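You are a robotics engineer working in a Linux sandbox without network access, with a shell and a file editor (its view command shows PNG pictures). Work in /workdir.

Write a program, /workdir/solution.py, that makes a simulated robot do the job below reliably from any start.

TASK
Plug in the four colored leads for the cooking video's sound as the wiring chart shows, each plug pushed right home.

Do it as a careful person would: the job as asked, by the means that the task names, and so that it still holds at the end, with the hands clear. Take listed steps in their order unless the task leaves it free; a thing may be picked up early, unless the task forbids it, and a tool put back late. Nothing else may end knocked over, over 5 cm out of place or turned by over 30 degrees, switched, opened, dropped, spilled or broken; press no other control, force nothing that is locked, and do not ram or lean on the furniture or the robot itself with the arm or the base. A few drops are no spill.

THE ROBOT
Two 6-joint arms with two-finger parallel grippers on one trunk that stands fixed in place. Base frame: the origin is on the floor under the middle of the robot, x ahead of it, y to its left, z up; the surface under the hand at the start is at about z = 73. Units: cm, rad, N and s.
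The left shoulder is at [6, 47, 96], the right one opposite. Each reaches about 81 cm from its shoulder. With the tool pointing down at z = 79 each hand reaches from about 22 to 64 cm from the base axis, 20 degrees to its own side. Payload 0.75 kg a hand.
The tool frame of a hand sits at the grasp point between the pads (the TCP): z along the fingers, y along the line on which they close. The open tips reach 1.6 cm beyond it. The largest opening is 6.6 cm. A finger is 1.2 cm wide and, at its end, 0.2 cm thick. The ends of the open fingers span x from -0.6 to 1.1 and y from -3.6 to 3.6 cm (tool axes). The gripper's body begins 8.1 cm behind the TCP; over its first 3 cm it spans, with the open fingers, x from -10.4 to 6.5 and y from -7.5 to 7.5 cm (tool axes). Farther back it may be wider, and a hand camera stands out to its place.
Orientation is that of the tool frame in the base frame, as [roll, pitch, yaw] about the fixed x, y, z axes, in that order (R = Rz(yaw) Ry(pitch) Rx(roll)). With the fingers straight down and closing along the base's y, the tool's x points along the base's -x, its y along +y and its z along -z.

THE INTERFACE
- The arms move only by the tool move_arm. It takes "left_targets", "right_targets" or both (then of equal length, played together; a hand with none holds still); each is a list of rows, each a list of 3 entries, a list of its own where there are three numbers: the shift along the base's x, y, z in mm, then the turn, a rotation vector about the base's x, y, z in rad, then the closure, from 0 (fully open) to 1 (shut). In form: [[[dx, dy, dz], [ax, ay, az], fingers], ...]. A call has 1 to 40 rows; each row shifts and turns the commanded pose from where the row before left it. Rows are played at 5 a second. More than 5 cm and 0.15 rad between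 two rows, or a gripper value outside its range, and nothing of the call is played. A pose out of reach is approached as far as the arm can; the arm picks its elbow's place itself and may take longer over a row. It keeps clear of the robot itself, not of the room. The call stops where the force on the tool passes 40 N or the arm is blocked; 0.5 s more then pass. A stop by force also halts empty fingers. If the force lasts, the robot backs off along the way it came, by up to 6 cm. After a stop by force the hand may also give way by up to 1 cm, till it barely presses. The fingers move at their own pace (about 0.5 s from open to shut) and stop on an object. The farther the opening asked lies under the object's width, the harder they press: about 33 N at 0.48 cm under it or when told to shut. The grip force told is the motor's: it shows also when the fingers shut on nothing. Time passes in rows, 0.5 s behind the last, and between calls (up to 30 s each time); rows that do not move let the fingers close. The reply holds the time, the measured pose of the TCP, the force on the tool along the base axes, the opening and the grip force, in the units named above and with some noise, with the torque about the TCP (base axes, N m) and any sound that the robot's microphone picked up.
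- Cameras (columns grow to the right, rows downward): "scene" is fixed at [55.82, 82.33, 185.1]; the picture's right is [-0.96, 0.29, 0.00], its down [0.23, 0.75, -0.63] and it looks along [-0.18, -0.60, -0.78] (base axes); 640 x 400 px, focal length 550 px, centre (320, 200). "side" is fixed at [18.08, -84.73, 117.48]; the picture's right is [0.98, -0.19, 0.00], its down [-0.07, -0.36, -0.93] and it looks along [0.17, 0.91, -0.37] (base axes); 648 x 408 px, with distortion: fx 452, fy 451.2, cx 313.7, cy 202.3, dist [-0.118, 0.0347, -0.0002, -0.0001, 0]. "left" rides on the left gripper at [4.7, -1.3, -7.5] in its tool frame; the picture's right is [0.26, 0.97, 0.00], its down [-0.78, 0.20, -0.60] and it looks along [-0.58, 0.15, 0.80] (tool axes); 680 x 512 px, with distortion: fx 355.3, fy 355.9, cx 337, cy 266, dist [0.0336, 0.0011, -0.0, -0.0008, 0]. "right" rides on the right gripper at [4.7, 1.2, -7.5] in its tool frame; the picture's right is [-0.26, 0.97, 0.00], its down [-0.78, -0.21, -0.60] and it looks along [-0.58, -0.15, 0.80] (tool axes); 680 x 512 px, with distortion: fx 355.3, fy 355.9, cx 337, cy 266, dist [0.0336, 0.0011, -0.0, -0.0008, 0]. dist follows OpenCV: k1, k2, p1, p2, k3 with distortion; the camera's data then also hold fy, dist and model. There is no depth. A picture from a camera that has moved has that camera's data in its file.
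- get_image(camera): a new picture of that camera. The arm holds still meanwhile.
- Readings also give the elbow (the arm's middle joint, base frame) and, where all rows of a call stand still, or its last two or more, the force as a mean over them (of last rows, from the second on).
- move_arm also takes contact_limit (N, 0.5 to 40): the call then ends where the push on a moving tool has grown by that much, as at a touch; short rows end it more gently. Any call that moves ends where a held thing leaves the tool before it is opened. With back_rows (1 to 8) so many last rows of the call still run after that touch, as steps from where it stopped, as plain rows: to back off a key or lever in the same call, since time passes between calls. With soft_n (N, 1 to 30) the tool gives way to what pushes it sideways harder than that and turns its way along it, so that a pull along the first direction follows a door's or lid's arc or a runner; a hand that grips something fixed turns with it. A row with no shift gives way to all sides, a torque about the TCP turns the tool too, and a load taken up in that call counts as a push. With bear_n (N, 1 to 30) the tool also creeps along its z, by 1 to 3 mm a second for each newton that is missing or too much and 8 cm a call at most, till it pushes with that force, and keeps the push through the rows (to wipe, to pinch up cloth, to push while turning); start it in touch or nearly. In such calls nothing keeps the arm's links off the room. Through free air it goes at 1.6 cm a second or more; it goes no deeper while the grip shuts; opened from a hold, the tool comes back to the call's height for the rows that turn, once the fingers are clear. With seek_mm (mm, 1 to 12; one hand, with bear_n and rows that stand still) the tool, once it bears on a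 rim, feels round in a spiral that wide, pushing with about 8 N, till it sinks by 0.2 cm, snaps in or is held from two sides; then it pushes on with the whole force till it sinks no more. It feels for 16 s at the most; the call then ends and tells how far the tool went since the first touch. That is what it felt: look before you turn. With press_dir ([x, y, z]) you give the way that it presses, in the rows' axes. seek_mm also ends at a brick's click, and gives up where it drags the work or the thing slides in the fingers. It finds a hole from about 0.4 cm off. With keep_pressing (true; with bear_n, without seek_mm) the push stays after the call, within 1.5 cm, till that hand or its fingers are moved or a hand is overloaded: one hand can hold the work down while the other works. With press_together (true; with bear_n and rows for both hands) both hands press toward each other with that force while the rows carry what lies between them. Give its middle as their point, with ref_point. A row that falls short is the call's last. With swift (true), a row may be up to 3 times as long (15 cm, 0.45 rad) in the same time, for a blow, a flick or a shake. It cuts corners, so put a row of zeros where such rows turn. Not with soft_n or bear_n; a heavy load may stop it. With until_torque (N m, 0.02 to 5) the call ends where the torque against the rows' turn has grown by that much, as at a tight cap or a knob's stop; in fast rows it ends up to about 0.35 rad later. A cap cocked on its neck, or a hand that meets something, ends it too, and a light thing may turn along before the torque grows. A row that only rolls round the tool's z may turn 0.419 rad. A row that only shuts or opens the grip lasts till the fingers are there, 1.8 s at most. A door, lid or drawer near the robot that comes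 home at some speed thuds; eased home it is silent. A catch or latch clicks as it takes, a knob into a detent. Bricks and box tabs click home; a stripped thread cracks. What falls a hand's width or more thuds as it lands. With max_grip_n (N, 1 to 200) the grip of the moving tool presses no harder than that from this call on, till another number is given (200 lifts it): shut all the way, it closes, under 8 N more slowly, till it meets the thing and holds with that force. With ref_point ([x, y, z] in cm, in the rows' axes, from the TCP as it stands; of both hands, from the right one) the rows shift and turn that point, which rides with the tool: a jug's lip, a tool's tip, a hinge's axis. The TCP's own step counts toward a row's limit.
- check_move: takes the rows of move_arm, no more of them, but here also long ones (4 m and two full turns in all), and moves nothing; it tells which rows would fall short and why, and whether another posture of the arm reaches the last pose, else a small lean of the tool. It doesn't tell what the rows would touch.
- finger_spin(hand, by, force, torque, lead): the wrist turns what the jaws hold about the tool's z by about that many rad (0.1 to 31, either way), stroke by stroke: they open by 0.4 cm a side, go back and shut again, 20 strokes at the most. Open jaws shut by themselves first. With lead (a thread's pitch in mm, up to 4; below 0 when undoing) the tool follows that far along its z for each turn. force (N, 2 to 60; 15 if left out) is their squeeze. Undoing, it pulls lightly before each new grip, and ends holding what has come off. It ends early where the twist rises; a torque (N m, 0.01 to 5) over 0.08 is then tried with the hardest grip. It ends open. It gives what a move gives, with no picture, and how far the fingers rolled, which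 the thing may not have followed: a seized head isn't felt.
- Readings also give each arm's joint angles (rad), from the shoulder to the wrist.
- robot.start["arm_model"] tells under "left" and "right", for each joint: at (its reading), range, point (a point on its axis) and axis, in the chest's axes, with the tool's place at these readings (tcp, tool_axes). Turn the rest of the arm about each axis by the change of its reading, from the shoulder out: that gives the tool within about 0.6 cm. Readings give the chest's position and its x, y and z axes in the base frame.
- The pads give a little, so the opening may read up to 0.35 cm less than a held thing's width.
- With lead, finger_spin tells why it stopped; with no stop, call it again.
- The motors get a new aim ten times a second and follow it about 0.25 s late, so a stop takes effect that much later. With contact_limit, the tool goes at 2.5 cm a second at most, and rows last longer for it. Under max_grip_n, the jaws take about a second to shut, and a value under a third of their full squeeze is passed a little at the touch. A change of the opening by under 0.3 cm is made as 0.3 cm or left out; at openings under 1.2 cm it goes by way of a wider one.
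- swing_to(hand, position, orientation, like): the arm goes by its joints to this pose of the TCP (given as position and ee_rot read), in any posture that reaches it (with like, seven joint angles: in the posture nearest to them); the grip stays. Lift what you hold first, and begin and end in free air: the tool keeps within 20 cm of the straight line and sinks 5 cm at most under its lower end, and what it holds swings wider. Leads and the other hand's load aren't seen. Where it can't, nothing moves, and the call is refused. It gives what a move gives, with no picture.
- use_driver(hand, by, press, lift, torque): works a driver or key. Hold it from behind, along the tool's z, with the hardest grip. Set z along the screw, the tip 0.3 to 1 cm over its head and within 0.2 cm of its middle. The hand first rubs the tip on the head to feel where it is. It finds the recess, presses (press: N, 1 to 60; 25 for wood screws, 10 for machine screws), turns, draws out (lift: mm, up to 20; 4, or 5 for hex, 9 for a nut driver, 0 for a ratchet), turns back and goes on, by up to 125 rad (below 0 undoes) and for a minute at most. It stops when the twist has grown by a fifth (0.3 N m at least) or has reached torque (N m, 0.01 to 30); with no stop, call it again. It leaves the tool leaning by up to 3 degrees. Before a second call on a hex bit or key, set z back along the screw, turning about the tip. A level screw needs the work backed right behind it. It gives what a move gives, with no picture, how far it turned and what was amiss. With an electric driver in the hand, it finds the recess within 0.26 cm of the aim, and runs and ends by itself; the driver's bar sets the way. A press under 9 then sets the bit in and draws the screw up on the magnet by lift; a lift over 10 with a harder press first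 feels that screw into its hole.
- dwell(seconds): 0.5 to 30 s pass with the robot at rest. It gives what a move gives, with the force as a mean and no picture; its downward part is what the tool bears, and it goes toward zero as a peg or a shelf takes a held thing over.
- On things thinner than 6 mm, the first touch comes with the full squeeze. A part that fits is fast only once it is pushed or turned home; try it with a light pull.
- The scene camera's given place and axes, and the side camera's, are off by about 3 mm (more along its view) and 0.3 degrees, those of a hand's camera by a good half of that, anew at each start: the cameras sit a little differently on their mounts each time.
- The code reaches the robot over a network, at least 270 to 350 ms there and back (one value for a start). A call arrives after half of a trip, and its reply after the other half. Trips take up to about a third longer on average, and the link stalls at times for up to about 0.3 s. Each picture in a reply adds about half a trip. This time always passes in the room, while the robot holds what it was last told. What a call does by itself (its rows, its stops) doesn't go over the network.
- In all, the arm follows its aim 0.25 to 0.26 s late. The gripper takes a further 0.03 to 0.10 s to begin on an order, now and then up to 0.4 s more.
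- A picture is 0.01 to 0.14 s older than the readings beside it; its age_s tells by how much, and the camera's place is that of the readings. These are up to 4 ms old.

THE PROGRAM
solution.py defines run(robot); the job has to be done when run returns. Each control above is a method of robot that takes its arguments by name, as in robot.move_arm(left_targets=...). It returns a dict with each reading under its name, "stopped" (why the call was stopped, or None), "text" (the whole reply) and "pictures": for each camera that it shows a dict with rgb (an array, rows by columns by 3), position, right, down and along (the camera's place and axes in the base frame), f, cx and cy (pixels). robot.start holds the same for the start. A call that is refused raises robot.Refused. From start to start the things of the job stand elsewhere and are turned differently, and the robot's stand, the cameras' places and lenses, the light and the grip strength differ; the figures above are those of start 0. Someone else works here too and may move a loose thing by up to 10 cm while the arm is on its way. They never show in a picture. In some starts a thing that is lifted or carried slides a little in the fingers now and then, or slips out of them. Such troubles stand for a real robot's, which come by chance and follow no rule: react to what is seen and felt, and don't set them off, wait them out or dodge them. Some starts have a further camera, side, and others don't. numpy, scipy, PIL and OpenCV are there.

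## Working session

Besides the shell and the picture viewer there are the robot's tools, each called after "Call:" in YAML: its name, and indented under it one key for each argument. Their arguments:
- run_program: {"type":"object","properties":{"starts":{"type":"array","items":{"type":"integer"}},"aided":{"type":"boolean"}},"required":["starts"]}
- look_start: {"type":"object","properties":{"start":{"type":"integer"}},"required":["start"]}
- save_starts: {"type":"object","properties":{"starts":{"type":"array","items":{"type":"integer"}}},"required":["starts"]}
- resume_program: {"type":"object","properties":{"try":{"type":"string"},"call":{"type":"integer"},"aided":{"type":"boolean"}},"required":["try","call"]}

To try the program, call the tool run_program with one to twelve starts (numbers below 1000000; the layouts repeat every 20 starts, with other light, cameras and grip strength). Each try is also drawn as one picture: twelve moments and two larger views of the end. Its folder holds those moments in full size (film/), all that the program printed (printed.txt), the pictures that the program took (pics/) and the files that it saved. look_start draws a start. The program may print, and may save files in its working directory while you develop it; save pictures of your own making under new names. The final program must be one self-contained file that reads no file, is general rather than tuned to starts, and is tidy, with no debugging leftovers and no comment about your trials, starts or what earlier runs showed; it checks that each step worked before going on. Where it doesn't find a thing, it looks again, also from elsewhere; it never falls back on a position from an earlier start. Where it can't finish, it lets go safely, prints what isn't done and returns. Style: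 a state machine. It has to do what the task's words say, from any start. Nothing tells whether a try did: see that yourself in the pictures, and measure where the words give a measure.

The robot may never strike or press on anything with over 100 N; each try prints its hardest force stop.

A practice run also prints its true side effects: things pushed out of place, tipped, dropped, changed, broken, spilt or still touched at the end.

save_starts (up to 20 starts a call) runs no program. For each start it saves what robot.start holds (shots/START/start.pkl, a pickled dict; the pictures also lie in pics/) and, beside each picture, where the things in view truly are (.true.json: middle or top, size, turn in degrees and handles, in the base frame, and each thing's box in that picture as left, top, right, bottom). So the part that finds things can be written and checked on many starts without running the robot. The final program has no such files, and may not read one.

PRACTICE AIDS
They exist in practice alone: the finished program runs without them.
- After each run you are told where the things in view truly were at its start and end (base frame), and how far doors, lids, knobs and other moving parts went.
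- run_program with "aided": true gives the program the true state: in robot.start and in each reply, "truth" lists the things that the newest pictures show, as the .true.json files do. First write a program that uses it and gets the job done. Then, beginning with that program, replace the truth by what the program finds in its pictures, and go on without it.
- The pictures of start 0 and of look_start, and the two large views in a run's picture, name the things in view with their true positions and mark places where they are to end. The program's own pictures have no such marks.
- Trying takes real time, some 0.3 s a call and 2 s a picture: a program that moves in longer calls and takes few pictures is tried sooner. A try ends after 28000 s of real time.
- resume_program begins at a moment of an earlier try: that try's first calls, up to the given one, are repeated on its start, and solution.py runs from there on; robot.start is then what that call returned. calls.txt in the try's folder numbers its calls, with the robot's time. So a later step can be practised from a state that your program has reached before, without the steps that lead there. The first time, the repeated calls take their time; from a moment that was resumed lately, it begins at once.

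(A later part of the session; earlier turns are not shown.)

View /workdir/v/a.png

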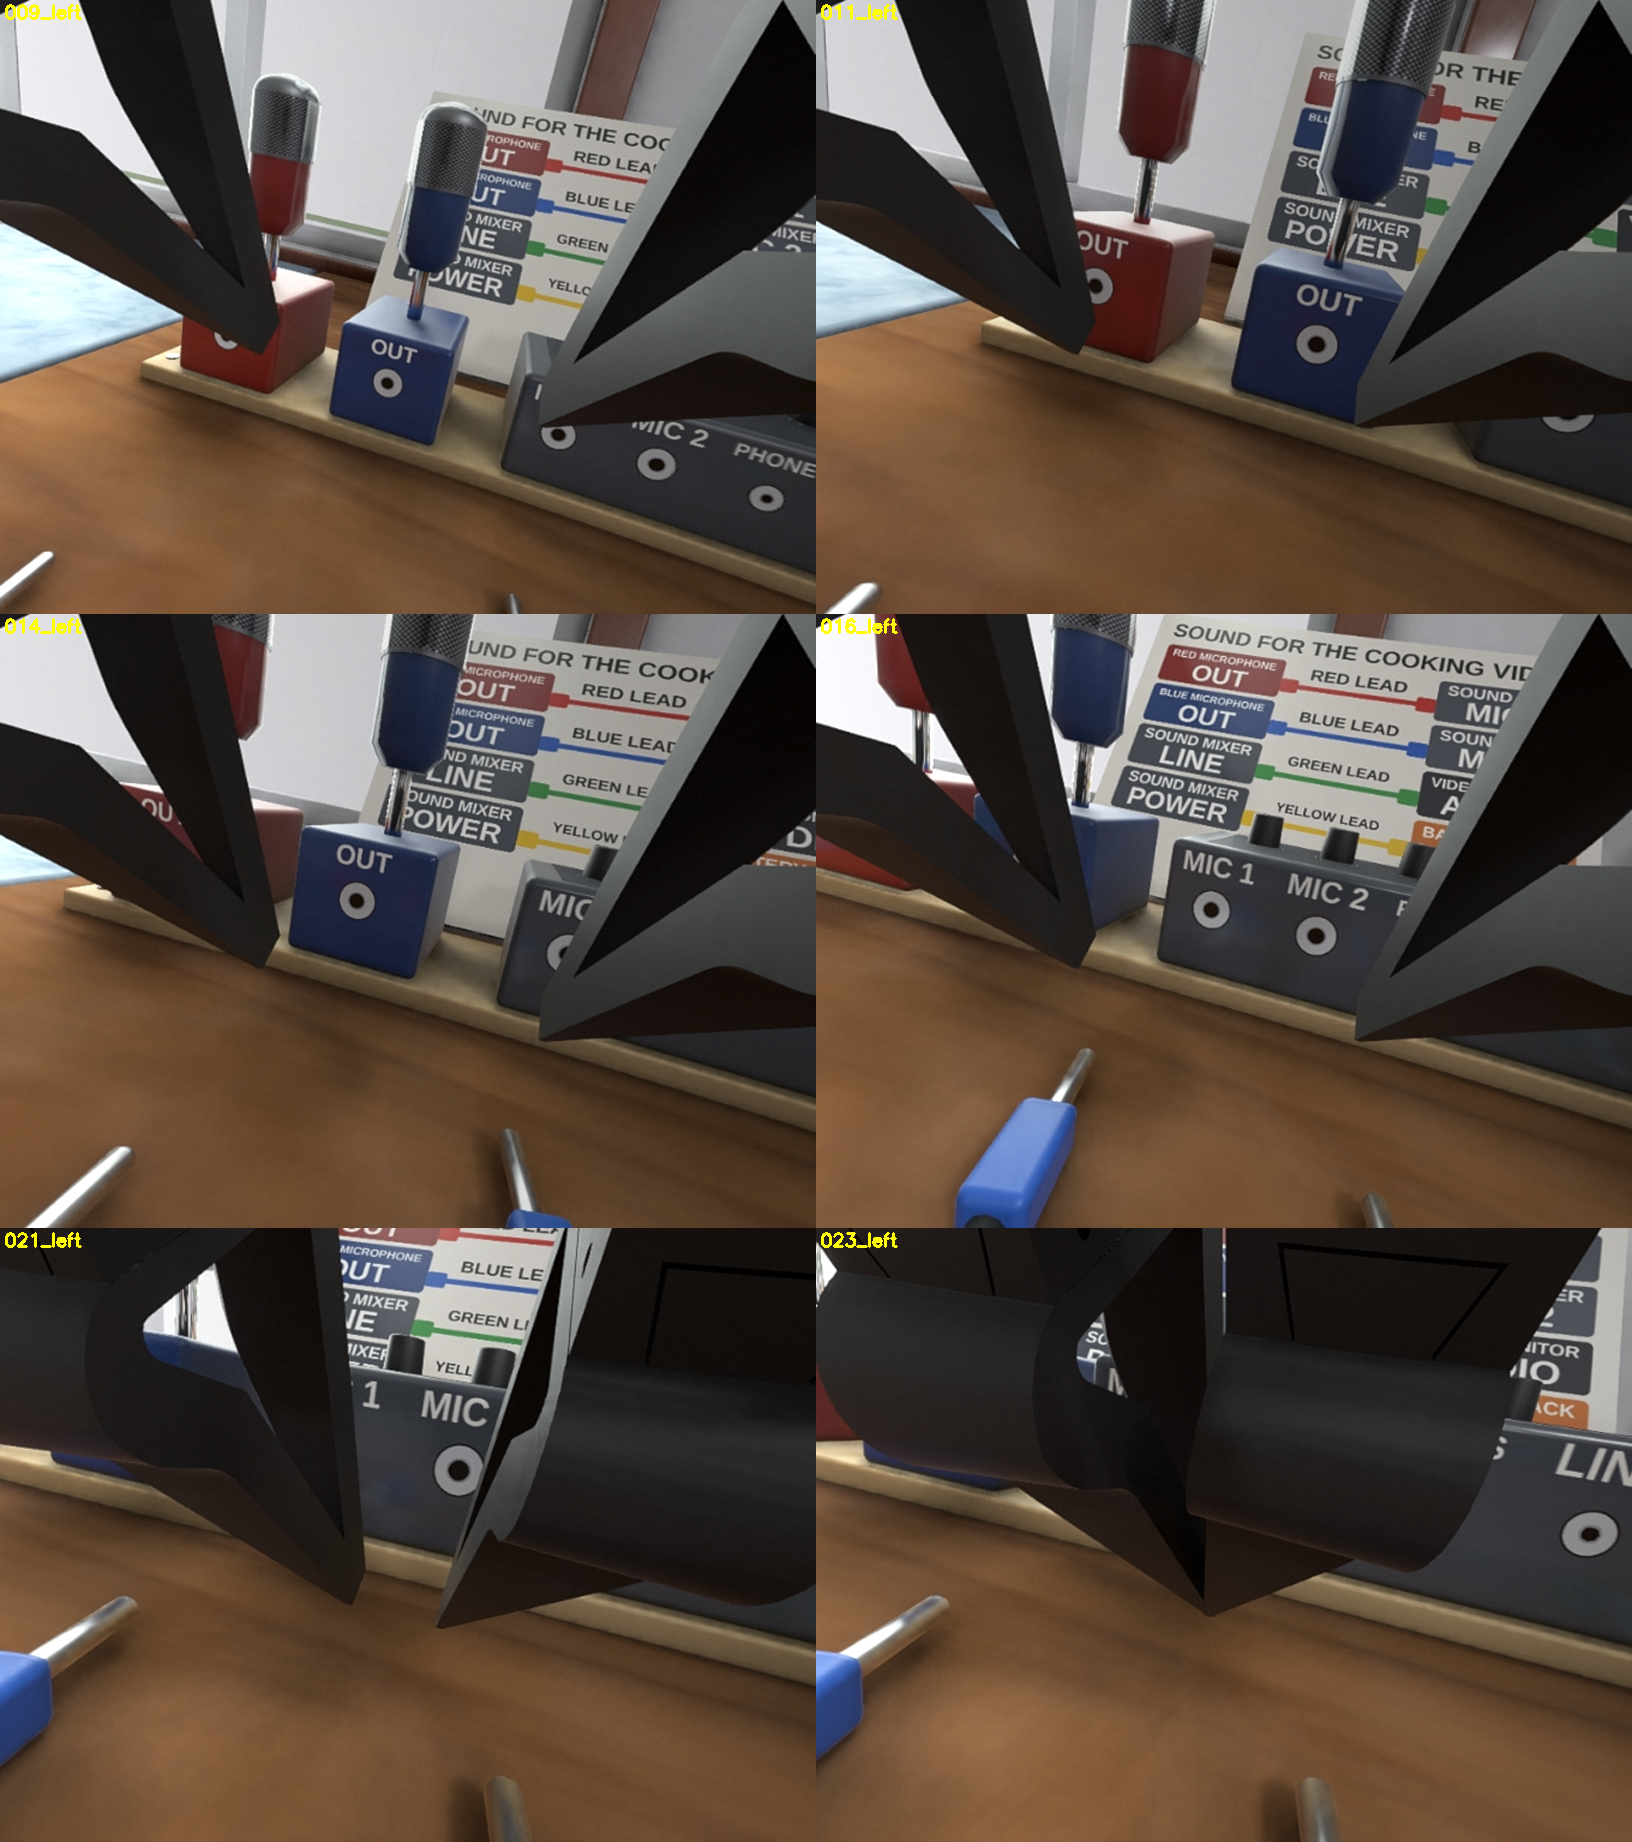

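View /workdir/v/b.png

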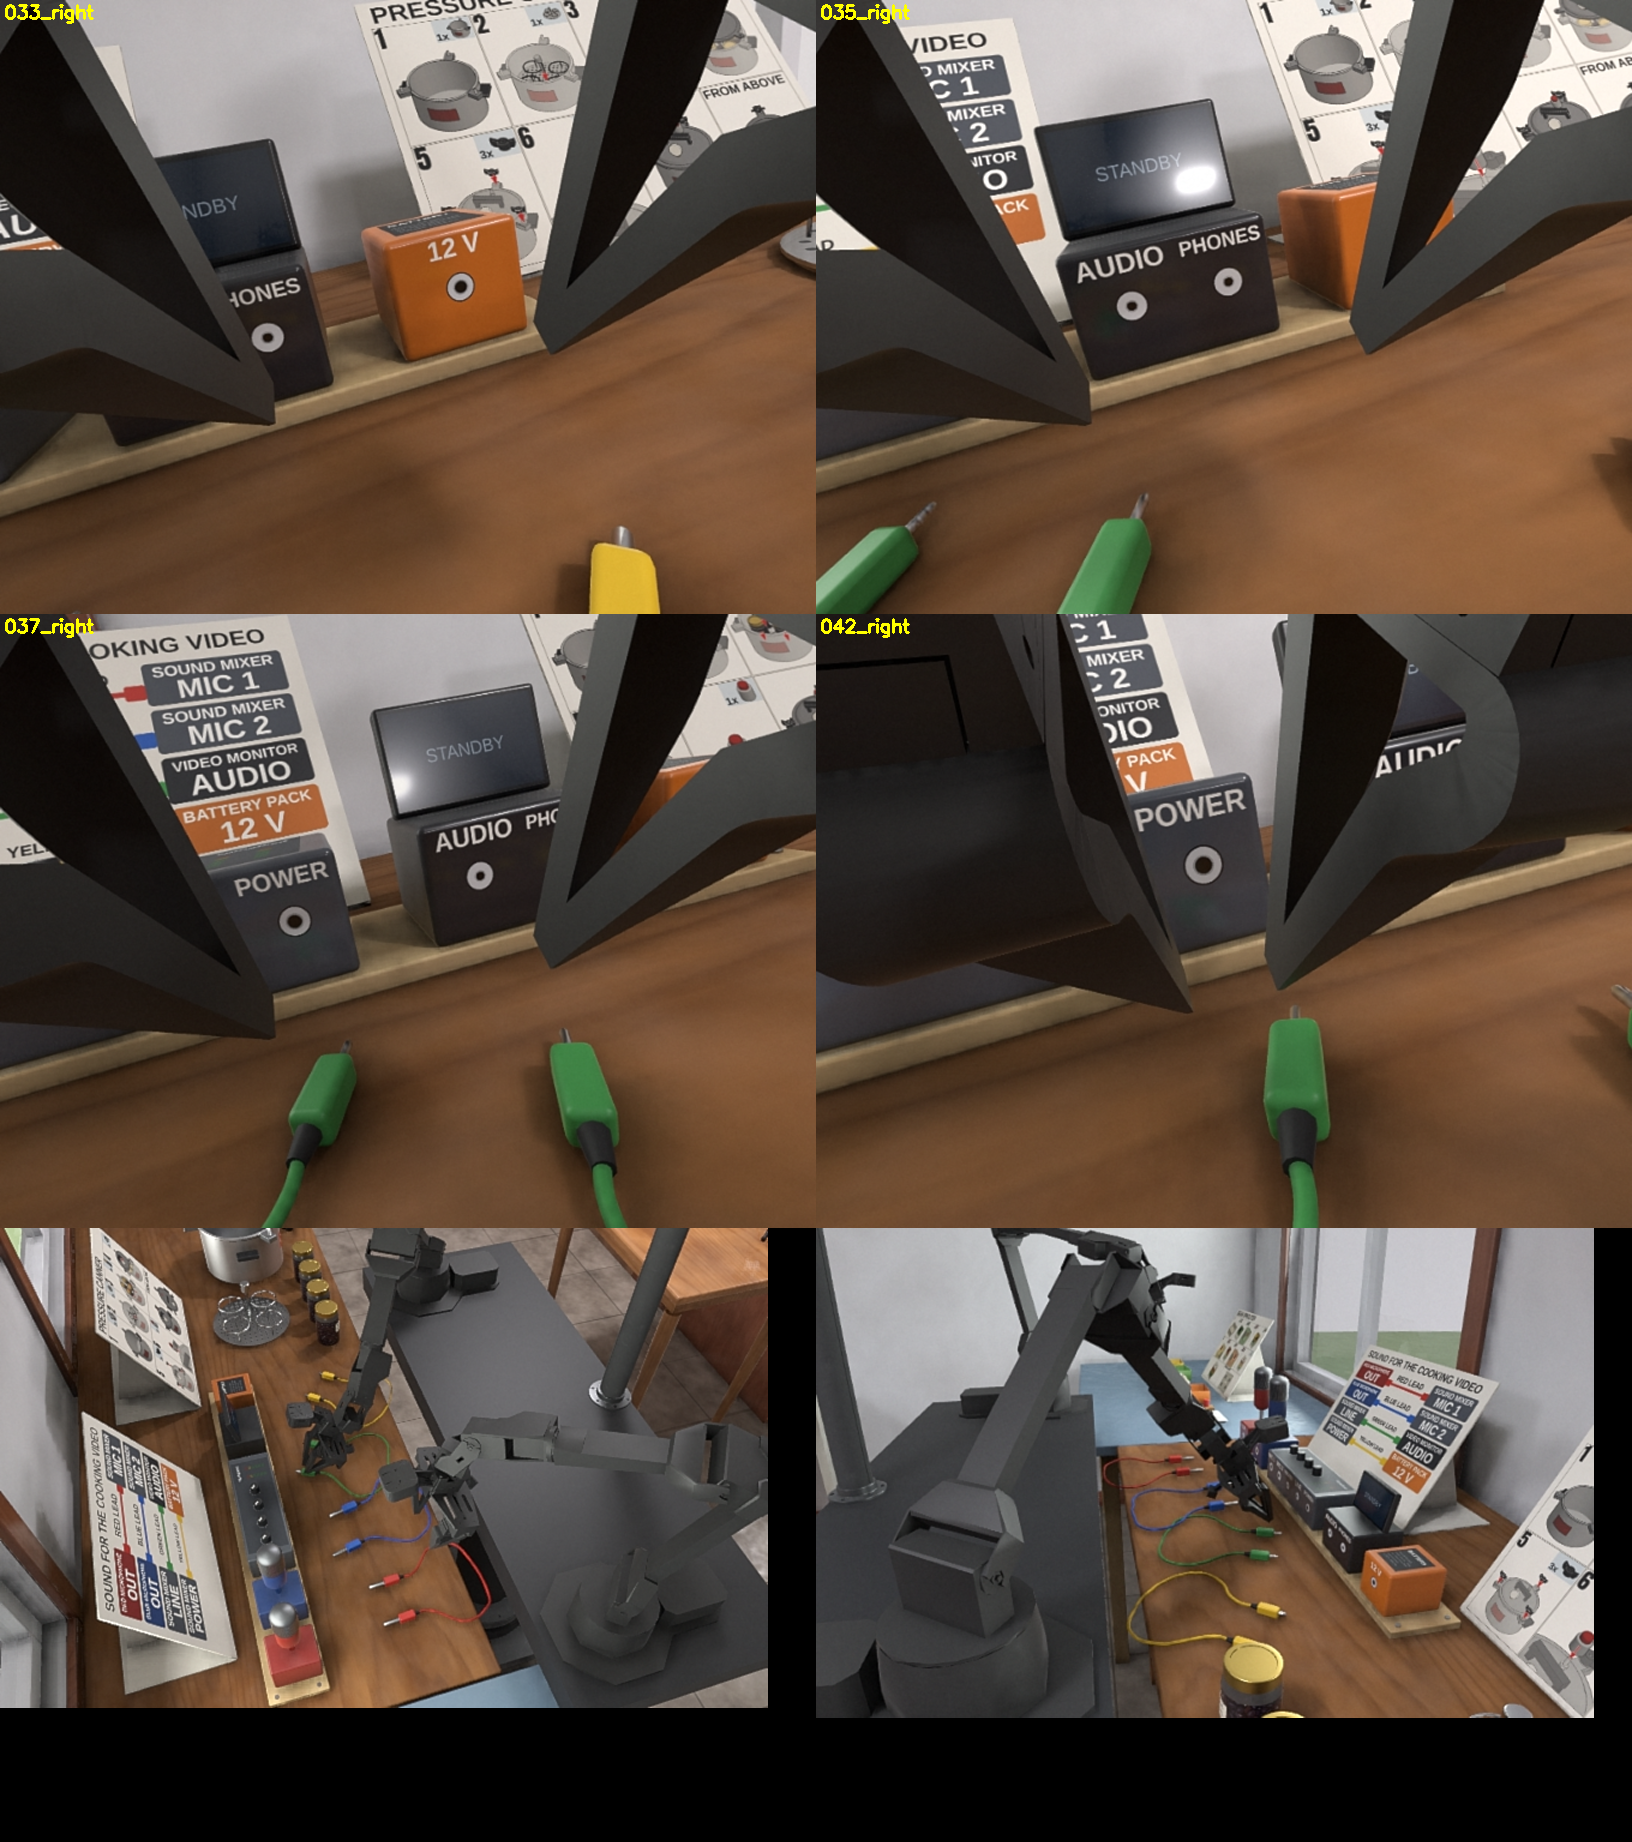

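```bash
cd /workdir; cat > solution.py <<'E'
import numpy as np, pickle, time
from scipy.spatial.transform import Rotation as Rot
def pose(r,h): return np.array(r[h+'_position']), Rot.from_euler('xyz',r[h+'_ee_rot']).as_matrix()
def toolR(tilt,yaw=0):
    return (Rot.from_euler('z',yaw,degrees=True)*Rot.from_euler('y',-tilt,degrees=True)).as_matrix()@np.diag([-1.,1,-1])
def rows(p0,R0,p1,R1,g,step=3.0,rs=0.12,hold=0):
    d=p1-p0; w=Rot.from_matrix(R1@R0.T).as_rotvec()
    n=int(max(1,np.ceil(np.linalg.norm(d)/step),np.ceil(np.linalg.norm(w)/rs)))
    return [[list(d*10/n),list(w/n),g]]*n+[[[0,0,0],[0,0,0],g]]*hold
def run(robot):
    r=robot.start
    log=[r]
    k=[t for t in r['truth'] if t['name']=='first mixer knob'][0]['centre']
    ox,oy=k[0]-57,k[1]-12.8
    cmd={h:pose(r,h) for h in ('left','right')}
    def go(h,p,R,g=0.0,hold=1,pic=True,rel=True):
        nonlocal r
        p=np.array(p,float)+(np.array([ox,oy,0]) if rel else 0)
        rr=rows(*cmd[h],p,R,g,hold=hold)
        r=robot.move_arm(**{h+'_targets':rr})
        cmd[h]=(p,R)
        q,Q=pose(r,h)
        print(h,p,'err',np.round(q-p,2),np.round(np.degrees(Rot.from_matrix(Q@R.T).as_rotvec()),2),r[h+'_wrist_force'],r['time_s'],r['stopped'],r[h+'_joint angles'])
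        if pic:
            i=robot.get_image(camera=h)
            d=dict(r); d['pictures']=i['pictures']; d['truth']=i['truth']; d['cmd']=(p,R)
            log.append(d)
    go('right',[30,-36,102],toolR(10),pic=False,rel=False)
    for y in (6,14,22,30): go('left',[36,y,96],toolR(5))
    for y in (30,22,14,6): go('left',[37,y,89],toolR(20,-10 if y>20 else 10))
    for y in (4,10,16,22,28): go('left',[38,y,83],toolR(35))
    for y in (28,22,16,10,4): go('left',[45,y,81],toolR(35))
    for y,a in ((10,-25),(14,25),(26,-25),(22,25)): go('left',[40,y,83],toolR(30,a))
    go('left',[30,36,102],toolR(10),pic=False,rel=False)
    for y in (-26,-18,-10,-2): go('right',[36,y,96],toolR(5))
    for y in (-2,-10,-18,-26): go('right',[37,y,89],toolR(20,-10 if y>-12 else 10))
    for y in (-24,-18,-12,-6,0): go('right',[38,y,83],toolR(35))
    for y in (0,-6,-12,-18,-24): go('right',[45,y,81],toolR(35))
    for y,a in ((-18,-25),(-22,25),(-6,-25),(-10,25)): go('right',[40,y,83],toolR(30,a))
    pickle.dump(log,open('log.pkl','wb'))
E
```

```text
(no output)
```

Call:
run_program:
  starts: [0,4,1]
  aided: true

```text
start 0: the program ran to its end; ended at 106 s after 90 calls; force stops 0; side effects: none; picture: runs/003_start0/film.png
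truly, at the start (base frame, cm): red lead middle [24.9, 27.4, 73.1]; red plug middle [36.7, 32.1, 73.7], turned -86.0 degrees; red plug middle [37.2, 24.1, 73.7], turned -86.0 degrees; blue lead middle [29.2, 7.8, 73.4]; blue plug middle [42.0, 14.8, 73.7], turned -77.0 degrees; blue plug middle [40.4, 5.7, 73.8], turned -80.0 degrees; green lead middle [33.5, -5.4, 73.3]; green plug middle [45.5, -6.2, 73.6], turned -112.0 degrees; green plug middle [42.3, -13.5, 73.6], turned -113.0 degrees; yellow lead middle [27.8, -23.8, 73.2]; yellow plug middle [39.0, -27.6, 73.6], turned -128.0 degrees; yellow plug middle [34.1, -33.8, 73.6], turned -128.0 degrees; mixer line knob middle [57.0, 0.9, 81.4], turned to 0.0 degrees (shut 0.0, open 270.0); mixer phones knob middle [57.0, 4.9, 81.4], turned to 0.0 degrees (shut 0.0, open 270.0); second mixer knob middle [57.0, 8.8, 81.4], turned to 0.0 degrees (shut 0.0, open 270.0); first mixer knob middle [57.0, 12.8, 81.4], turned to 0.0 degrees (shut 0.0, open 270.0)
truly, at the end (base frame, cm): red lead middle [24.9, 27.4, 73.1]; red plug middle [36.7, 32.1, 73.7], turned -86.0 degrees; red plug middle [37.2, 24.1, 73.7], turned -86.0 degrees; blue lead middle [29.2, 7.8, 73.4]; blue plug middle [42.0, 14.8, 73.7], turned -77.0 degrees; blue plug middle [40.4, 5.7, 73.8], turned -80.0 degrees; green lead middle [33.5, -5.4, 73.3]; green plug middle [45.5, -6.2, 73.6], turned -112.0 degrees; green plug middle [42.3, -13.5, 73.6], turned -113.0 degrees; yellow lead middle [27.8, -23.8, 73.2]; yellow plug middle [39.0, -27.6, 73.6], turned -128.0 degrees; yellow plug middle [34.1, -33.8, 73.6], turned -128.0 degrees; mixer line knob middle [57.0, 0.9, 81.4], turned to 0.0 degrees (shut 0.0, open 270.0); mixer phones knob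 middle [57.0, 4.9, 81.4], turned to 0.0 degrees (shut 0.0, open 270.0); second mixer knob middle [57.0, 8.8, 81.4], turned to 0.0 degrees (shut 0.0, open 270.0); first mixer knob middle [57.0, 12.8, 81.4], turned to 0.0 degrees (shut 0.0, open 270.0)
truly, parts that move: mixer line knob turns from 0 (shut) to 270 (open) degrees: 0 at the start, 0 to 0 on the way, 0 at the end; mixer phones knob turns from 0 (shut) to 270 (open) degrees: 0 at the start, 0 to 0 on the way, 0 at the end; second mixer knob turns from 0 (shut) to 270 (open) degrees: 0 at the start, 0 to 0 on the way, 0 at the end; first mixer knob turns from 0 (shut) to 270 (open) degrees: 0 at the start, 0 to 0 on the way, 0 at the end
 0.31] [ 0.41 -0.36  0.4 ] [-0.6, -1.6, 2.3] 66.9 None [1.084, 0.654, 0.0, 1.19, -0.358, 1.197, 1.368]
right [ 37. -10.  89.] err [-0.31  0.06 -0.59] [-0.56  0.1   0.19] [4.8, 6.7, -1.1] 69.1 None [1.012, 0.449, 0.0, 1.58, -0.384, 1.021, 1.368]
right [ 37. -18.  89.] err [-0.17  0.19 -0.13] [0.03 0.3  0.21] [3.7, 4.7, -1.3] 71.3 None [0.857, 0.204, 0.0, 1.948, -0.316, 0.744, 0.887]
right [ 37. -26.  89.] err [-0.05  0.23  0.29] [0.3  0.35 0.25] [4.0, 5.1, -3.0] 73.4 None [0.686, 0.04, 0.0, 2.157, -0.262, 0.654, 0.691]
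right [ 38. -24.  83.] err [ 0.16 -0.04  0.75] [ 0.64 -0.29  0.36] [1.8, 1.2, 3.2] 75.5 None [0.833, 0.223, 0.0, 2.267, -1.168, 0.471, 1.852]
right [ 38. -18.  83.] err [-0.24 -0.51  0.12] [ 0.17 -0.18  0.15] [-3.1, -5.1, 1.1] 77.5 None [0.951, 0.337, 0.0, 2.101, -1.044, 0.571, 1.817]
right [ 38. -12.  83.] err [-0.22 -0.65  0.07] [ 0.17 -0.18  0.15] [-3.1, -5.8, 1.0] 79.5 None [1.037, 0.45, 0.0, 1.897, -0.922, 0.67, 1.744]
right [38. -6. 83.] err [-0.27 -0.73 -0.12] [-0.03 -0.18  0.19] [-3.1, -7.1, 1.2] 81.5 None [1.105, 0.583, 0.0, 1.656, -0.82, 0.78, 1.667]
right [38.  0. 83.] err [-0.31 -0.66 -0.16] [-0.17 -0.29  0.09] [-3.5, -8.0, 1.3] 83.5 None [1.161, 0.738, 0.0, 1.356, -0.73, 0.918, 1.576]
right [45.  0. 81.] err [-0.46 -0.56 -0.32] [-0.26 -0.12  0.19] [-6.3, -8.7, 1.8] 85.7 None [1.044, 0.883, 0.0, 1.152, -0.689, 0.897, 1.421]
right [45. -6. 81.] err [-0.5  -0.46 -1.05] [-0.93  0.38  0.48] [6.0, 7.6, -3.9] 87.7 None [0.983, 0.744, 0.0, 1.459, -0.778, 0.745, 1.503]
right [ 45. -12.  81.] err [-0.57 -0.4  -0.71] [-0.55  0.39  0.51] [4.3, 6.4, -2.9] 89.6 None [0.908, 0.609, 0.0, 1.712, -0.888, 0.618, 1.587]
right [ 45. -18.  81.] err [-0.4  -0.17 -0.32] [-0.41  0.28  0.5 ] [4.5, 4.8, -3.6] 91.6 None [0.813, 0.501, 0.0, 1.909, -1.012, 0.51, 1.653]
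right [ 45. -24.  81.] err [-0.45  0.03 -0.05] [-0.08  0.28  0.67] [3.9, 4.3, -2.7] 93.5 None [0.7, 0.407, 0.0, 2.082, -1.176, 0.403, 1.74]
right [ 40. -18.  83.] err [-0.41 -0.32  0.29] [-0.25 -0.48  0.37] [-3.1, -4.3, 1.4] 95.9 None [0.934, 0.452, 0.0, 1.843, -0.71, 0.864, 1.84]
right [ 40. -22.  83.] err [-0.35 -0.03 -0.01] [0.45 0.63 0.4 ] [4.6, 4.4, -4.6] 99.1 None [0.691, 0.251, 0.0, 2.204, -0.557, 0.209, 0.768]
right [40. -6. 83.] err [-0.23 -0.53  0.06] [-0.46 -0.57  0.91] [-3.8, -7.9, 1.4] 102.2 None [1.07, 0.733, 0.0, 1.328, -0.602, 1.119, 1.77]
right [ 40. -10.  83.] err [-0.39 -0.12 -0.52] [0.   0.42 0.29] [3.4, 6.4, -3.0] 105.3 None [0.922, 0.466, 0.0, 1.847, -0.578, 0.426, 0.963]

start 4: the program ran to its end; ended at 110 s after 90 calls; force stops 0; side effects: none; picture: runs/003_start4/film.png
truly, at the start (base frame, cm): red lead middle [28.2, 29.8, 73.3]; red plug middle [36.1, 39.7, 73.7], turned -57.0 degrees; red plug middle [40.4, 33.0, 73.7], turned -57.0 degrees; blue lead middle [28.4, 8.4, 73.3]; blue plug middle [38.5, 15.4, 73.7], turned -73.0 degrees; blue plug middle [41.2, 7.9, 73.7], turned -74.0 degrees; green lead middle [27.3, -10.8, 73.4]; green plug middle [37.7, -4.1, 73.6], turned -74.0 degrees; green plug middle [38.8, -11.8, 73.7], turned -82.0 degrees; yellow lead middle [29.0, -18.0, 73.3]; yellow plug middle [40.6, -15.7, 73.6], turned -98.0 degrees; yellow plug middle [39.5, -23.6, 73.6], turned -98.0 degrees; first mixer knob middle [52.0, 12.8, 81.4], turned to 0.0 degrees (shut 0.0, open 270.0); second mixer knob middle [52.0, 8.8, 81.4], turned to 0.0 degrees (shut 0.0, open 270.0); mixer line knob middle [52.0, 0.9, 81.4], turned to 0.0 degrees (shut 0.0, open 270.0); mixer phones knob middle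 [52.0, 4.9, 81.4], turned to 0.0 degrees (shut 0.0, open 270.0)
truly, at the end (base frame, cm): red lead middle [28.2, 29.8, 73.3]; red plug middle [36.1, 39.7, 73.7], turned -57.0 degrees; red plug middle [40.4, 33.0, 73.7], turned -57.0 degrees; blue lead middle [28.4, 8.4, 73.3]; blue plug middle [38.5, 15.4, 73.7], turned -73.0 degrees; blue plug middle [41.2, 7.9, 73.7], turned -74.0 degrees; green lead middle [27.3, -10.8, 73.4]; green plug middle [37.7, -4.1, 73.6], turned -74.0 degrees; green plug middle [38.8, -11.8, 73.7], turned -82.0 degrees; yellow lead middle [29.0, -18.0, 73.3]; yellow plug middle [40.6, -15.7, 73.6], turned -98.0 degrees; yellow plug middle [39.5, -23.6, 73.6], turned -98.0 degrees; mixer line knob middle [52.0, 0.9, 81.4], turned to 0.0 degrees (shut 0.0, open 270.0); mixer phones knob middle [52.0, 4.9, 81.4], turned to 0.0 degrees (shut 0.0, open 270.0); second mixer knob middle [52.0, 8.8, 81.4], turned to 0.0 degrees (shut 0.0, open 270.0); first mixer knob middle [52.0, 12.8, 81.4], turned to 0.0 degrees (shut 0.0, open 270.0)
truly, parts that move: first mixer knob turns from 0 (shut) to 270 (open) degrees: 0 at the start, 0 to 0 on the way, 0 at the end; second mixer knob turns from 0 (shut) to 270 (open) degrees: 0 at the start, 0 to 0 on the way, 0 at the end; mixer line knob turns from 0 (shut) to 270 (open) degrees: 0 at the start, 0 to 0 on the way, 0 at the end; mixer phones knob turns from 0 (shut) to 270 (open) degrees: 0 at the start, 0 to 0 on the way, 0 at the end
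 0.28 -0.45  0.36] [1.6, 2.2, 1.9] 69.2 None [1.176, 0.583, 0.0, 1.307, -0.374, 1.187, 1.473]
right [ 32. -10.  89.] err [-0.24  0.06 -0.31] [-0.63 -0.    0.46] [3.2, 7.1, -1.0] 71.4 None [1.11, 0.374, 0.0, 1.695, -0.401, 1.016, 1.477]
right [ 32. -18.  89.] err [-0.02 -0.04 -0.03] [0.03 0.3  0.03] [2.2, 5.1, -1.8] 73.6 None [0.962, 0.115, 0.0, 2.072, -0.361, 0.74, 1.028]
right [ 32. -26.  89.] err [-0.09 -0.1   0.36] [0.35 0.36 0.15] [3.3, 5.6, -0.8] 75.9 None [0.794, -0.075, 0.0, 2.299, -0.316, 0.656, 0.843]
right [ 33. -24.  83.] err [ 0.15 -0.07  0.86] [ 0.92 -0.41  0.44] [1.1, 0.6, 2.4] 78.2 None [0.967, 0.148, 0.0, 2.386, -1.199, 0.525, 2.011]
right [ 33. -18.  83.] err [-0.28 -0.61  0.45] [ 0.26 -0.12  0.21] [-2.1, -5.3, 1.5] 80.2 None [1.075, 0.265, 0.0, 2.213, -1.054, 0.616, 1.946]
right [ 33. -12.  83.] err [-0.34 -0.61  0.26] [ 0.26 -0.12  0.28] [-2.0, -5.3, 0.5] 82.3 None [1.154, 0.391, 0.0, 1.995, -0.934, 0.71, 1.869]
right [33. -6. 83.] err [-0.22 -0.62  0.23] [ 0.07 -0.18  0.14] [-3.1, -6.8, 1.9] 84.4 None [1.208, 0.527, 0.0, 1.745, -0.829, 0.815, 1.777]
right [33.  0. 83.] err [-0.1  -0.7  -0.06] [-0.07 -0.18  0.15] [-2.0, -7.4, 0.5] 86.5 None [1.25, 0.684, 0.0, 1.459, -0.747, 0.932, 1.686]
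right [40.  0. 81.] err [-0.27 -0.58 -0.14] [-0.26 -0.01  0.19] [-5.0, -8.2, 1.7] 88.7 None [1.124, 0.803, 0.0, 1.304, -0.728, 0.888, 1.548]
right [40. -6. 81.] err [-0.35 -0.28 -0.86] [-0.74  0.39  0.67] [4.6, 7.8, -2.9] 90.8 None [1.07, 0.675, 0.0, 1.587, -0.822, 0.749, 1.635]
right [ 40. -12.  81.] err [-0.15 -0.21 -0.61] [-0.5   0.39  0.66] [3.8, 6.2, -2.3] 92.9 None [0.997, 0.548, 0.0, 1.829, -0.942, 0.63, 1.728]
right [ 40. -18.  81.] err [-0.2  -0.22 -0.28] [-0.17  0.28  0.66] [4.2, 4.3, -3.7] 94.9 None [0.908, 0.431, 0.0, 2.047, -1.098, 0.524, 1.834]
right [ 40. -24.  81.] err [-0.24  0.07 -0.05] [0.07 0.22 0.77] [3.0, 4.5, -3.5] 96.9 None [0.798, 0.335, 0.0, 2.224, -1.29, 0.431, 1.948]
right [ 35. -18.  83.] err [-0.17 -0.6   0.27] [-0.68 -0.47  0.48] [-2.8, -5.6, 0.9] 99.5 None [1.031, 0.387, 0.0, 1.963, -0.723, 0.874, 1.955]
right [ 35. -22.  83.] err [-0.36  0.01  0.1 ] [0.3  0.37 0.72] [1.4, 2.3, -2.9] 102.7 None [0.805, 0.164, 0.0, 2.344, -0.88, 0.216, 1.182]
right [35. -6. 83.] err [-0.17 -0.64 -0.02] [-0.63 -0.36  0.54] [-2.3, -8.6, 0.7] 106.0 None [1.157, 0.667, 0.0, 1.454, -0.602, 1.117, 1.878]
right [ 35. -10.  83.] err [-0.31 -0.07 -0.36] [-0.17  0.4   0.43] [2.5, 6.6, -3.9] 109.3 None [1.026, 0.398, 0.0, 1.962, -0.703, 0.435, 1.176]

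start 1: the program ran to its end; ended at 107 s after 90 calls; force stops 0; side effects: none; picture: runs/003_start1/film.png
truly, at the start (base frame, cm): red lead middle [27.7, 18.5, 73.3]; red plug middle [39.5, 23.5, 73.7], turned -85.0 degrees; red plug middle [40.1, 15.6, 73.7], turned -85.0 degrees; blue lead middle [26.9, -7.7, 73.1]; blue plug middle [38.2, -0.1, 73.7], turned -66.0 degrees; blue plug middle [41.4, -7.5, 73.7], turned -66.0 degrees; green lead middle [28.4, -22.7, 73.3]; green plug middle [36.1, -13.4, 73.6], turned -60.0 degrees; green plug middle [40.1, -20.4, 73.6], turned -54.0 degrees; yellow lead middle [35.4, -37.5, 73.4]; yellow plug middle [42.7, -28.1, 73.6], turned -56.0 degrees; yellow plug middle [47.0, -34.9, 73.6], turned -58.0 degrees; first mixer knob middle [57.0, 2.8, 81.4], turned to 0.0 degrees (shut 0.0, open 270.0); second mixer knob middle [57.1, -1.1, 81.4], turned to 0.0 degrees (shut 0.0, open 270.0); mixer phones knob middle [57.1, -5.1, 81.4], turned to 0.0 degrees (shut 0.0, open 270.0); mixer line knob middle [57.1, -9.1, 81.4], turned to 0.0 degrees (shut 0.0, open 270.0)
truly, at the end (base frame, cm): red lead middle [27.7, 18.5, 73.3]; red plug middle [39.5, 23.5, 73.7], turned -85.0 degrees; red plug middle [40.1, 15.6, 73.7], turned -85.0 degrees; blue lead middle [26.9, -7.7, 73.1]; blue plug middle [38.2, -0.1, 73.7], turned -66.0 degrees; blue plug middle [41.4, -7.5, 73.7], turned -66.0 degrees; green lead middle [28.4, -22.7, 73.3]; green plug middle [36.1, -13.4, 73.6], turned -60.0 degrees; green plug middle [40.1, -20.4, 73.6], turned -54.0 degrees; yellow lead middle [35.4, -37.5, 73.4]; yellow plug middle [42.7, -28.1, 73.6], turned -56.0 degrees; yellow plug middle [47.0, -34.9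, 73.6], turned -58.0 degrees; bean jar middle [30.6, -57.5, 78.2], turned -107.0 degrees; mixer line knob middle [57.1, -9.1, 81.4], turned to 0.0 degrees (shut 0.0, open 270.0); bean jar middle [30.6, -66.5, 78.2], turned -90.0 degrees; mixer phones knob middle [57.1, -5.1, 81.4], turned to 0.0 degrees (shut 0.0, open 270.0)
truly, parts that move: first mixer knob turns from 0 (shut) to 270 (open) degrees: 0 at the start, 0 to 0 on the way, 0 at the end; second mixer knob turns from 0 (shut) to 270 (open) degrees: 0 at the start, 0 to 0 on the way, 0 at the end; mixer phones knob turns from 0 (shut) to 270 (open) degrees: 0 at the start, 0 to 0 on the way, 0 at the end; mixer line knob turns from 0 (shut) to 270 (open) degrees: 0 at the start, 0 to 0 on the way, 0 at the end
, 1.2, 2.6] 67.4 None [0.977, 0.377, 0.0, 1.662, -0.391, 0.986, 1.344]
right [ 37. -20.  89.] err [-0.18 -0.37 -0.4 ] [-0.54  0.21  0.08] [3.2, 5.3, -1.7] 69.6 None [0.859, 0.209, 0.0, 1.951, -0.407, 0.848, 1.279]
right [ 37. -28.  89.] err [-0.15 -0.29 -0.08] [-0.03  0.29 -0.1 ] [3.9, 3.0, -1.3] 71.8 None [0.627, 0.005, 0.0, 2.22, -0.257, 0.623, 0.639]
right [ 37. -36.  89.] err [-0.2  -0.07  0.21] [ 0.33  0.47 -0.02] [4.5, 3.4, -0.9] 74.0 None [0.38, -0.117, 0.0, 2.349, -0.117, 0.576, 0.295]
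right [ 38. -34.  83.] err [ 0.12 -0.14  0.74] [ 0.59 -0.69  0.51] [1.8, -0.3, 1.6] 76.4 None [0.552, 0.077, 0.0, 2.51, -1.569, 0.297, 2.028]
right [ 38. -28.  83.] err [-0.34 -0.57  0.13] [ 0.26 -0.18  0.28] [-3.5, -2.8, 1.1] 78.5 None [0.737, 0.166, 0.0, 2.396, -1.349, 0.401, 1.965]
right [ 38. -22.  83.] err [-0.4  -0.66  0.2 ] [ 0.07 -0.18  0.26] [-2.7, -3.6, 1.7] 80.6 None [0.88, 0.26, 0.0, 2.238, -1.154, 0.504, 1.876]
right [ 38. -16.  83.] err [-0.42 -0.75  0.21] [-0.07 -0.29  0.33] [-2.5, -4.2, 1.2] 82.6 None [0.984, 0.365, 0.0, 2.047, -1.005, 0.604, 1.796]
right [ 38. -10.  83.] err [-0.1  -0.69  0.03] [-0.26 -0.3   0.31] [-2.8, -5.9, 1.5] 84.7 None [1.059, 0.494, 0.0, 1.817, -0.885, 0.709, 1.709]
right [ 45. -10.  81.] err [-0.43 -0.57 -0.13] [-0.4  -0.12  0.32] [-4.3, -5.2, 1.5] 87.0 None [0.932, 0.634, 0.0, 1.642, -0.855, 0.66, 1.562]
right [ 45. -16.  81.] err [-0.44 -0.47 -0.75] [-0.83  0.27  0.72] [3.9, 5.0, -3.1] 89.0 None [0.845, 0.541, 0.0, 1.854, -0.983, 0.541, 1.637]
right [ 45. -22.  81.] err [-0.44 -0.54 -0.74] [-0.59  0.27  0.77] [4.5, 4.3, -2.8] 91.0 None [0.733, 0.447, 0.0, 2.04, -1.161, 0.428, 1.745]
right [ 45. -28.  81.] err [-0.58 -0.62 -0.55] [-0.27  0.28  0.71] [3.6, 2.4, -4.0] 93.1 None [0.595, 0.363, 0.0, 2.199, -1.395, 0.326, 1.88]
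right [ 45. -34.  81.] err [-0.49 -0.25 -0.42] [0.03 0.28 0.63] [5.5, 2.9, -4.0] 95.1 None [0.436, 0.305, 0.0, 2.304, -1.688, 0.237, 2.047]
right [ 40. -28.  83.] err [-0.47 -0.61 -0.12] [-0.92  0.33  0.74] [-1.6, -2.1, -1.5] 97.6 None [0.747, 0.284, 0.0, 2.157, -0.84, 0.677, 1.829]
right [ 40. -32.  83.] err [-0.2   0.09 -0.16] [0.52 0.72 0.52] [3.7, 3.7, -3.4] 101.0 None [0.403, 0.141, 0.0, 2.396, 0.349, 0.096, -0.379]
right [ 40. -16.  83.] err [ -0.18 -15.89  -0.15] [ 0.8   0.21 49.37] [2.3, 0.6, -2.9] 102.7 None [0.41, 0.14, 0.0, 2.396, 0.23, 0.087, -0.236]
right [ 40. -20.  83.] err [ -0.31 -15.53   0.14] [ 1.49  1.04 48.85] [-4.0, 1.1, 1.2] 106.1 None [0.052, 0.234, 0.0, 2.234, 0.85, 0.705, -1.902]
```

```bash
cd /workdir; cat > sfm.py <<'E'
import numpy as np, cv2, pickle, sys
from scipy.spatial.transform import Rotation as Rot
from scipy.optimize import least_squares
from scipy.sparse import lil_matrix
run=sys.argv[1]
log=pickle.load(open(run+'/log.pkl','rb'))[1:]
views=[]
sift=cv2.SIFT_create(nfeatures=2500,contrastThreshold=0.02)
def Kd(p): return np.array([[p['f'],0,p['cx']],[0,p['fy'],p['cy']],[0,0,1]]),np.array(p['dist'],float)
# finger masks: min variance over views
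for h in ('left','right'):
    ims=np.array([cv2.cvtColor(l['pictures'][h]['rgb'],cv2.COLOR_RGB2GRAY) for l in log if h in l['pictures']])
    m=(np.percentile(ims,90,axis=0)<112).astype(np.uint8)
    m=cv2.dilate(m,np.ones((13,13),np.uint8))
    cv2.imwrite(f'v/mask_{h}.png',m*255)
    for l in log:
        if h in l['pictures']:
            p=l['pictures'][h]
            g=cv2.cvtColor(p['rgb'],cv2.COLOR_RGB2GRAY)
            kp,de=sift.detectAndCompute(g,(1-m)*255)
            uv=np.array([k.pt for k in kp])
            K,d=Kd(p)
            xn=cv2.undistortPoints(uv.reshape(-1,1,2),K,d).reshape(-1,2)
            R=np.array([p['right'],p['down'],p['along']]).T
            R=Rot.from_matrix(R).as_matrix()
            views.append(dict(h=h,uv=uv,xn=xn,de=de,R=R,c=np.array(p['position']),l=l))
N=len(views)
par={}
def find(a):
    while par.setdefault(a,a)!=a:
        par[a]=par[par[a]]; a=par[a]
    return a
bf=cv2.BFMatcher()
for i in range(N):
    for j in range(i+1,N):
        a,b=views[i],views[j]
        if np.linalg.norm(a['c']-b['c'])>22: continue
        ms=[m for m,n in bf.knnMatch(a['de'],b['de'],k=2) if m.distance<0.72*n.distance]
        if len(ms)<20: continue
        A=a['xn'][[m.queryIdx for m in ms]];B=b['xn'][[m.trainIdx for m in ms]]
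        E,inl=cv2.findEssentialMat(A,B,np.eye(3),cv2.RANSAC,0.999,0.8/355)
        if inl is None or inl.sum()<18: continue
        for m,k in zip(ms,inl.ravel()):
            if k: par[find((i,m.queryIdx))]=find((j,m.trainIdx))
tr={}
for k in list(par): tr.setdefault(find(k),[]).append(k)
tracks=[t for t in tr.values() if len(t)>=4 and len(set(i for i,_ in t))==len(t)]
print(len(tracks),'tracks')
pickle.dump((views,tracks),open(run+'/tracks.pkl','wb'))
E
time python3 sfm.py runs/003_start0
```

```text
802 tracks
real	0m51.770s
user	0m53.239s
sys	0m2.887s
```

```bash
cd /workdir; cat > ba.py <<'E'
import numpy as np, cv2, pickle, sys
from scipy.spatial.transform import Rotation as Rot
import scipy.sparse as sp, scipy.sparse.linalg as spl
run=sys.argv[1]
views,tracks=pickle.load(open(run+'/tracks.pkl','rb'))
N=len(views)
R=np.array([v['R'] for v in views]); C=np.array([v['c'] for v in views]); R0=R.copy(); C0=C.copy()
def tri(t):
    A=np.zeros((3,3));b=np.zeros(3)
    for i,k in t:
        d=R[i]@np.append(views[i]['xn'][k],1); d/=np.linalg.norm(d)
        M=np.eye(3)-np.outer(d,d);A+=M;b+=M@C[i]
    return np.linalg.solve(A+1e-9*np.eye(3),b)
def skew(v):
    z=np.zeros(len(v)); return np.stack([np.stack([z,-v[:,2],v[:,1]],1),np.stack([v[:,2],z,-v[:,0]],1),np.stack([-v[:,1],v[:,0],z],1)],1)
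def solve(tr,X,scales):
    global R,C
    ci=np.array([i for t in tr for i,_ in t]); pi=np.array([j for j,t in enumerate(tr) for _ in t]); ob=np.array([views[i]['xn'][k] for t in tr for i,k in t])
    for s in scales:
        d=X[pi]-C[ci]; q=np.einsum('nji,nj->ni',R[ci],d); z=np.maximum(q[:,2],1)
        r=(q[:,:2]/z[:,None]-ob)*355
        e=np.linalg.norm(r,axis=1); w=1/np.sqrt(1+(e/s)**2)/max(0.4,s/2)
        P=np.zeros((len(z),2,3));P[:,0,0]=1/z;P[:,1,1]=1/z;P[:,:,2]=-q[:,:2]/z[:,None]**2;P*=355*w[:,None,None]
        JX=np.einsum('nab,ncb->nac',P,R[ci]); Jw=JX@skew(d)
        rows=np.repeat(np.arange(2*len(z)).reshape(-1,2,1),9,2)
        cols=np.concatenate([ci[:,None]*6+np.arange(6),6*N+pi[:,None]*3+np.arange(3)],1)[:,None,:].repeat(2,1)
        J=sp.csr_matrix((np.concatenate([Jw,-JX,JX],2).ravel(),(rows.ravel(),cols.ravel())),shape=(2*len(z),6*N+3*len(X)))
        pw=np.tile([1/0.06]*3+[1/1.0]*3,N)**2
        pr=np.concatenate([Rot.from_matrix(R@R0.transpose(0,2,1)).as_rotvec(),C-C0],1).ravel()
        H=J.T@J+sp.diags(np.concatenate([pw,np.full(3*len(X),1e-2)])); g=J.T@(r*w[:,None]).ravel(); g[:6*N]+=pw*pr
        dx=-spl.spsolve(H.tocsc(),g)
        dc=dx[:6*N].reshape(N,6); R=Rot.from_rotvec(dc[:,:3]).as_matrix()@R; C=C+dc[:,3:]; X=X+dx[6*N:].reshape(-1,3)
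    print(np.percentile(e,[50,75,90]),len(X))
    return X,e,ci,pi
X=np.array([tri(t) for t in tracks]); ok=(X[:,0]>25)&(X[:,0]<110)&(X[:,2]>65)&(X[:,2]<120)
tr=[t for t,o in zip(tracks,ok) if o]; X=X[ok]
X,e,ci,pi=solve(tr,X,[30,30,20,10,10,5,5,3,3,2,2,1,1,1,1,1])
X=np.array([tri(t) for t in tracks]); ok=(X[:,0]>25)&(X[:,0]<110)&(X[:,2]>65)&(X[:,2]<120)
tr=[t for t,o in zip(tracks,ok) if o]; X=X[ok]
X,e,ci,pi=solve(tr,X,[3,3,2,2,1,1,1,.7,.7,.5,.5,.5,.5,.5])
med=np.array([np.median(e[pi==j]) for j in range(len(X))])
for i in range(N):
    print(views[i]['h'],C0[i],np.round(C[i]-C0[i],2),np.round(np.degrees(Rot.from_matrix(R[i]@R0[i].T).as_rotvec()),2),(ci==i).sum(),np.round(np.median(e[ci==i]),2))
pickle.dump((R,C,X[med<0.7]),open(run+'/ba.pkl','wb'))
E
time python3 ba.py runs/003_start0
```

```text
[0.16817408 0.29526245 0.58300334] 799
[0.15609369 0.27809388 0.56627834] 798
left [ 30.05   5.04 102.91] [-0.07  0.11 -0.16] [-0.95  0.16  2.11] 173 0.2
left [ 30.43  12.79 102.47] [-0.14  0.08 -0.29] [-1.11  0.01  2.17] 116 0.19
left [ 30.51  20.89 102.93] [-0.07  0.05 -0.14] [-1.36  0.32  2.12] 72 0.14
left [ 30.52  28.94 103.09] [ 0.05  0.04 -0.02] [-1.56  0.5   1.96] 25 0.17
left [29.94 30.42 95.25] [-0.12 -0.22 -0.28] [-1.58  0.02  2.59] 88 0.15
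left [29.42 22.85 94.5 ] [-0.03 -0.23 -0.26] [-1.33 -0.01  2.81] 81 0.12
left [29.89 12.21 94.47] [ 0.16 -0.01 -0.37] [-1.19 -0.41  2.69] 153 0.14
left [29.91  4.1  94.23] [ 0.23  0.16 -0.2 ] [-1.19 -0.2   2.49] 168 0.17
left [29.71  3.04 86.58] [ 0.48  0.14 -0.15] [-1.46 -0.57  2.8 ] 355 0.14
left [29.31  9.11 85.87] [ 0.5   0.1  -0.21] [-1.43 -0.79  2.9 ] 293 0.13
left [29.4  15.03 86.03] [ 0.46  0.01 -0.23] [-1.46 -0.94  3.01] 199 0.13
left [29.48 21.   86.17] [ 0.5  -0.07 -0.3 ] [-1.42 -1.17  3.08] 142 0.11
left [29.38 26.84 86.34] [ 0.49 -0.06 -0.32] [-1.45 -1.36  3.06] 64 0.12
left [36.07 27.21 84.73] [ 0.48 -0.01 -0.13] [-1.6  -1.27  3.  ] 38 0.15
left [36.22 21.43 84.65] [ 0.43 -0.02 -0.1 ] [-1.51 -1.09  3.02] 101 0.15
left [36.16 15.28 84.48] [ 0.43  0.05 -0.06] [-1.53 -0.9   3.  ] 206 0.14
left [36.13  9.16 84.35] [ 0.44  0.08 -0.01] [-1.52 -0.69  2.87] 244 0.13
left [36.4   3.43 84.24] [0.45 0.15 0.04] [-1.58 -0.56  2.74] 285 0.15
left [32.08 12.48 86.46] [ 0.32  0.02 -0.28] [-1.28 -0.36  2.85] 170 0.21
left [33.06 10.33 87.22] [ 0.39  0.18 -0.13] [-1.33 -0.87  2.7 ] 85 0.22
left [32.02 28.48 87.14] [ 0.07 -0.25 -0.3 ] [-1.4  -0.11  2.88] 116 0.22
left [32.94 18.3  87.37] [ 0.11 -0.19  0.15] [-0.92 -0.2   2.71] 2 0.01
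right [ 30.15 -25.14 103.35] [-0.69  0.35  0.2 ] [ 4.43 -0.02 -0.12] 59 0.15
right [ 30.42 -17.22 103.31] [-0.61  0.23  0.35] [4.18 0.87 0.04] 116 0.18
right [ 30.49  -9.16 103.19] [-0.54  0.1   0.62] [3.94 1.68 0.35] 121 0.19
right [ 30.37  -1.04 102.93] [-0.47 -0.16  0.48] [3.7  1.93 1.11] 124 0.17
right [30.34  0.14 94.7 ] [-0.39 -0.06  0.21] [2.67 2.14 0.04] 167 0.15
right [30.   -7.52 93.92] [-0.39  0.08  0.25] [ 2.77  1.77 -0.67] 133 0.18
right [ 29.71 -17.85  94.41] [-0.36  0.17  0.25] [ 3.05  0.68 -1.19] 138 0.14
right [ 29.83 -25.87  94.85] [-0.35  0.31  0.11] [ 3.23 -0.21 -1.39] 107 0.15
right [ 29.94 -22.96  87.24] [-0.24  0.   -0.07] [ 1.66  0.48 -2.4 ] 85 0.21
right [ 29.57 -17.31  86.59] [-0.21 -0.02 -0.03] [ 1.6   0.93 -2.31] 107 0.16
right [ 29.59 -11.46  86.52] [-0.17 -0.06 -0.06] [ 1.59  1.33 -2.02] 173 0.14
right [29.52 -5.54 86.36] [-0.13 -0.13  0.  ] [ 1.56  1.71 -1.67] 194 0.14
right [29.46  0.54 86.33] [-0.12 -0.22  0.06] [ 1.54  2.14 -1.12] 255 0.13
right [36.33  0.6  84.2 ] [-0.11 -0.28  0.31] [ 1.99  1.94 -0.87] 203 0.14
right [36.28 -5.35 83.48] [-0.08 -0.18  0.26] [ 1.98  1.44 -1.55] 171 0.15
right [ 36.25 -11.24  83.85] [-0.12 -0.18  0.21] [ 1.96  0.99 -1.94] 91 0.17
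right [ 36.4  -17.01  84.27] [-0.14 -0.15  0.13] [ 1.93  0.51 -2.22] 66 0.18
right [ 36.36 -22.88  84.52] [-0.09 -0.03  0.13] [ 1.86  0.07 -2.53] 93 0.17
right [ 32.93 -13.87  87.44] [-0.31  0.13 -0.13] [ 2.18  1.26 -1.82] 80 0.22
right [ 32.05 -24.36  87.26] [0.06 0.07 0.16] [ 2.39 -0.93 -2.42] 111 0.19
right [33.05 -2.2  87.19] [-0.13 -0.01  0.06] [ 2.14  2.32 -1.02] 52 0.38
right [ 31.98 -12.42  86.79] [-0.04 -0.02  0.24] [ 2.34  0.29 -1.99] 191 0.21
real	0m28.276s
user	0m25.607s
sys	0m2.218s
```

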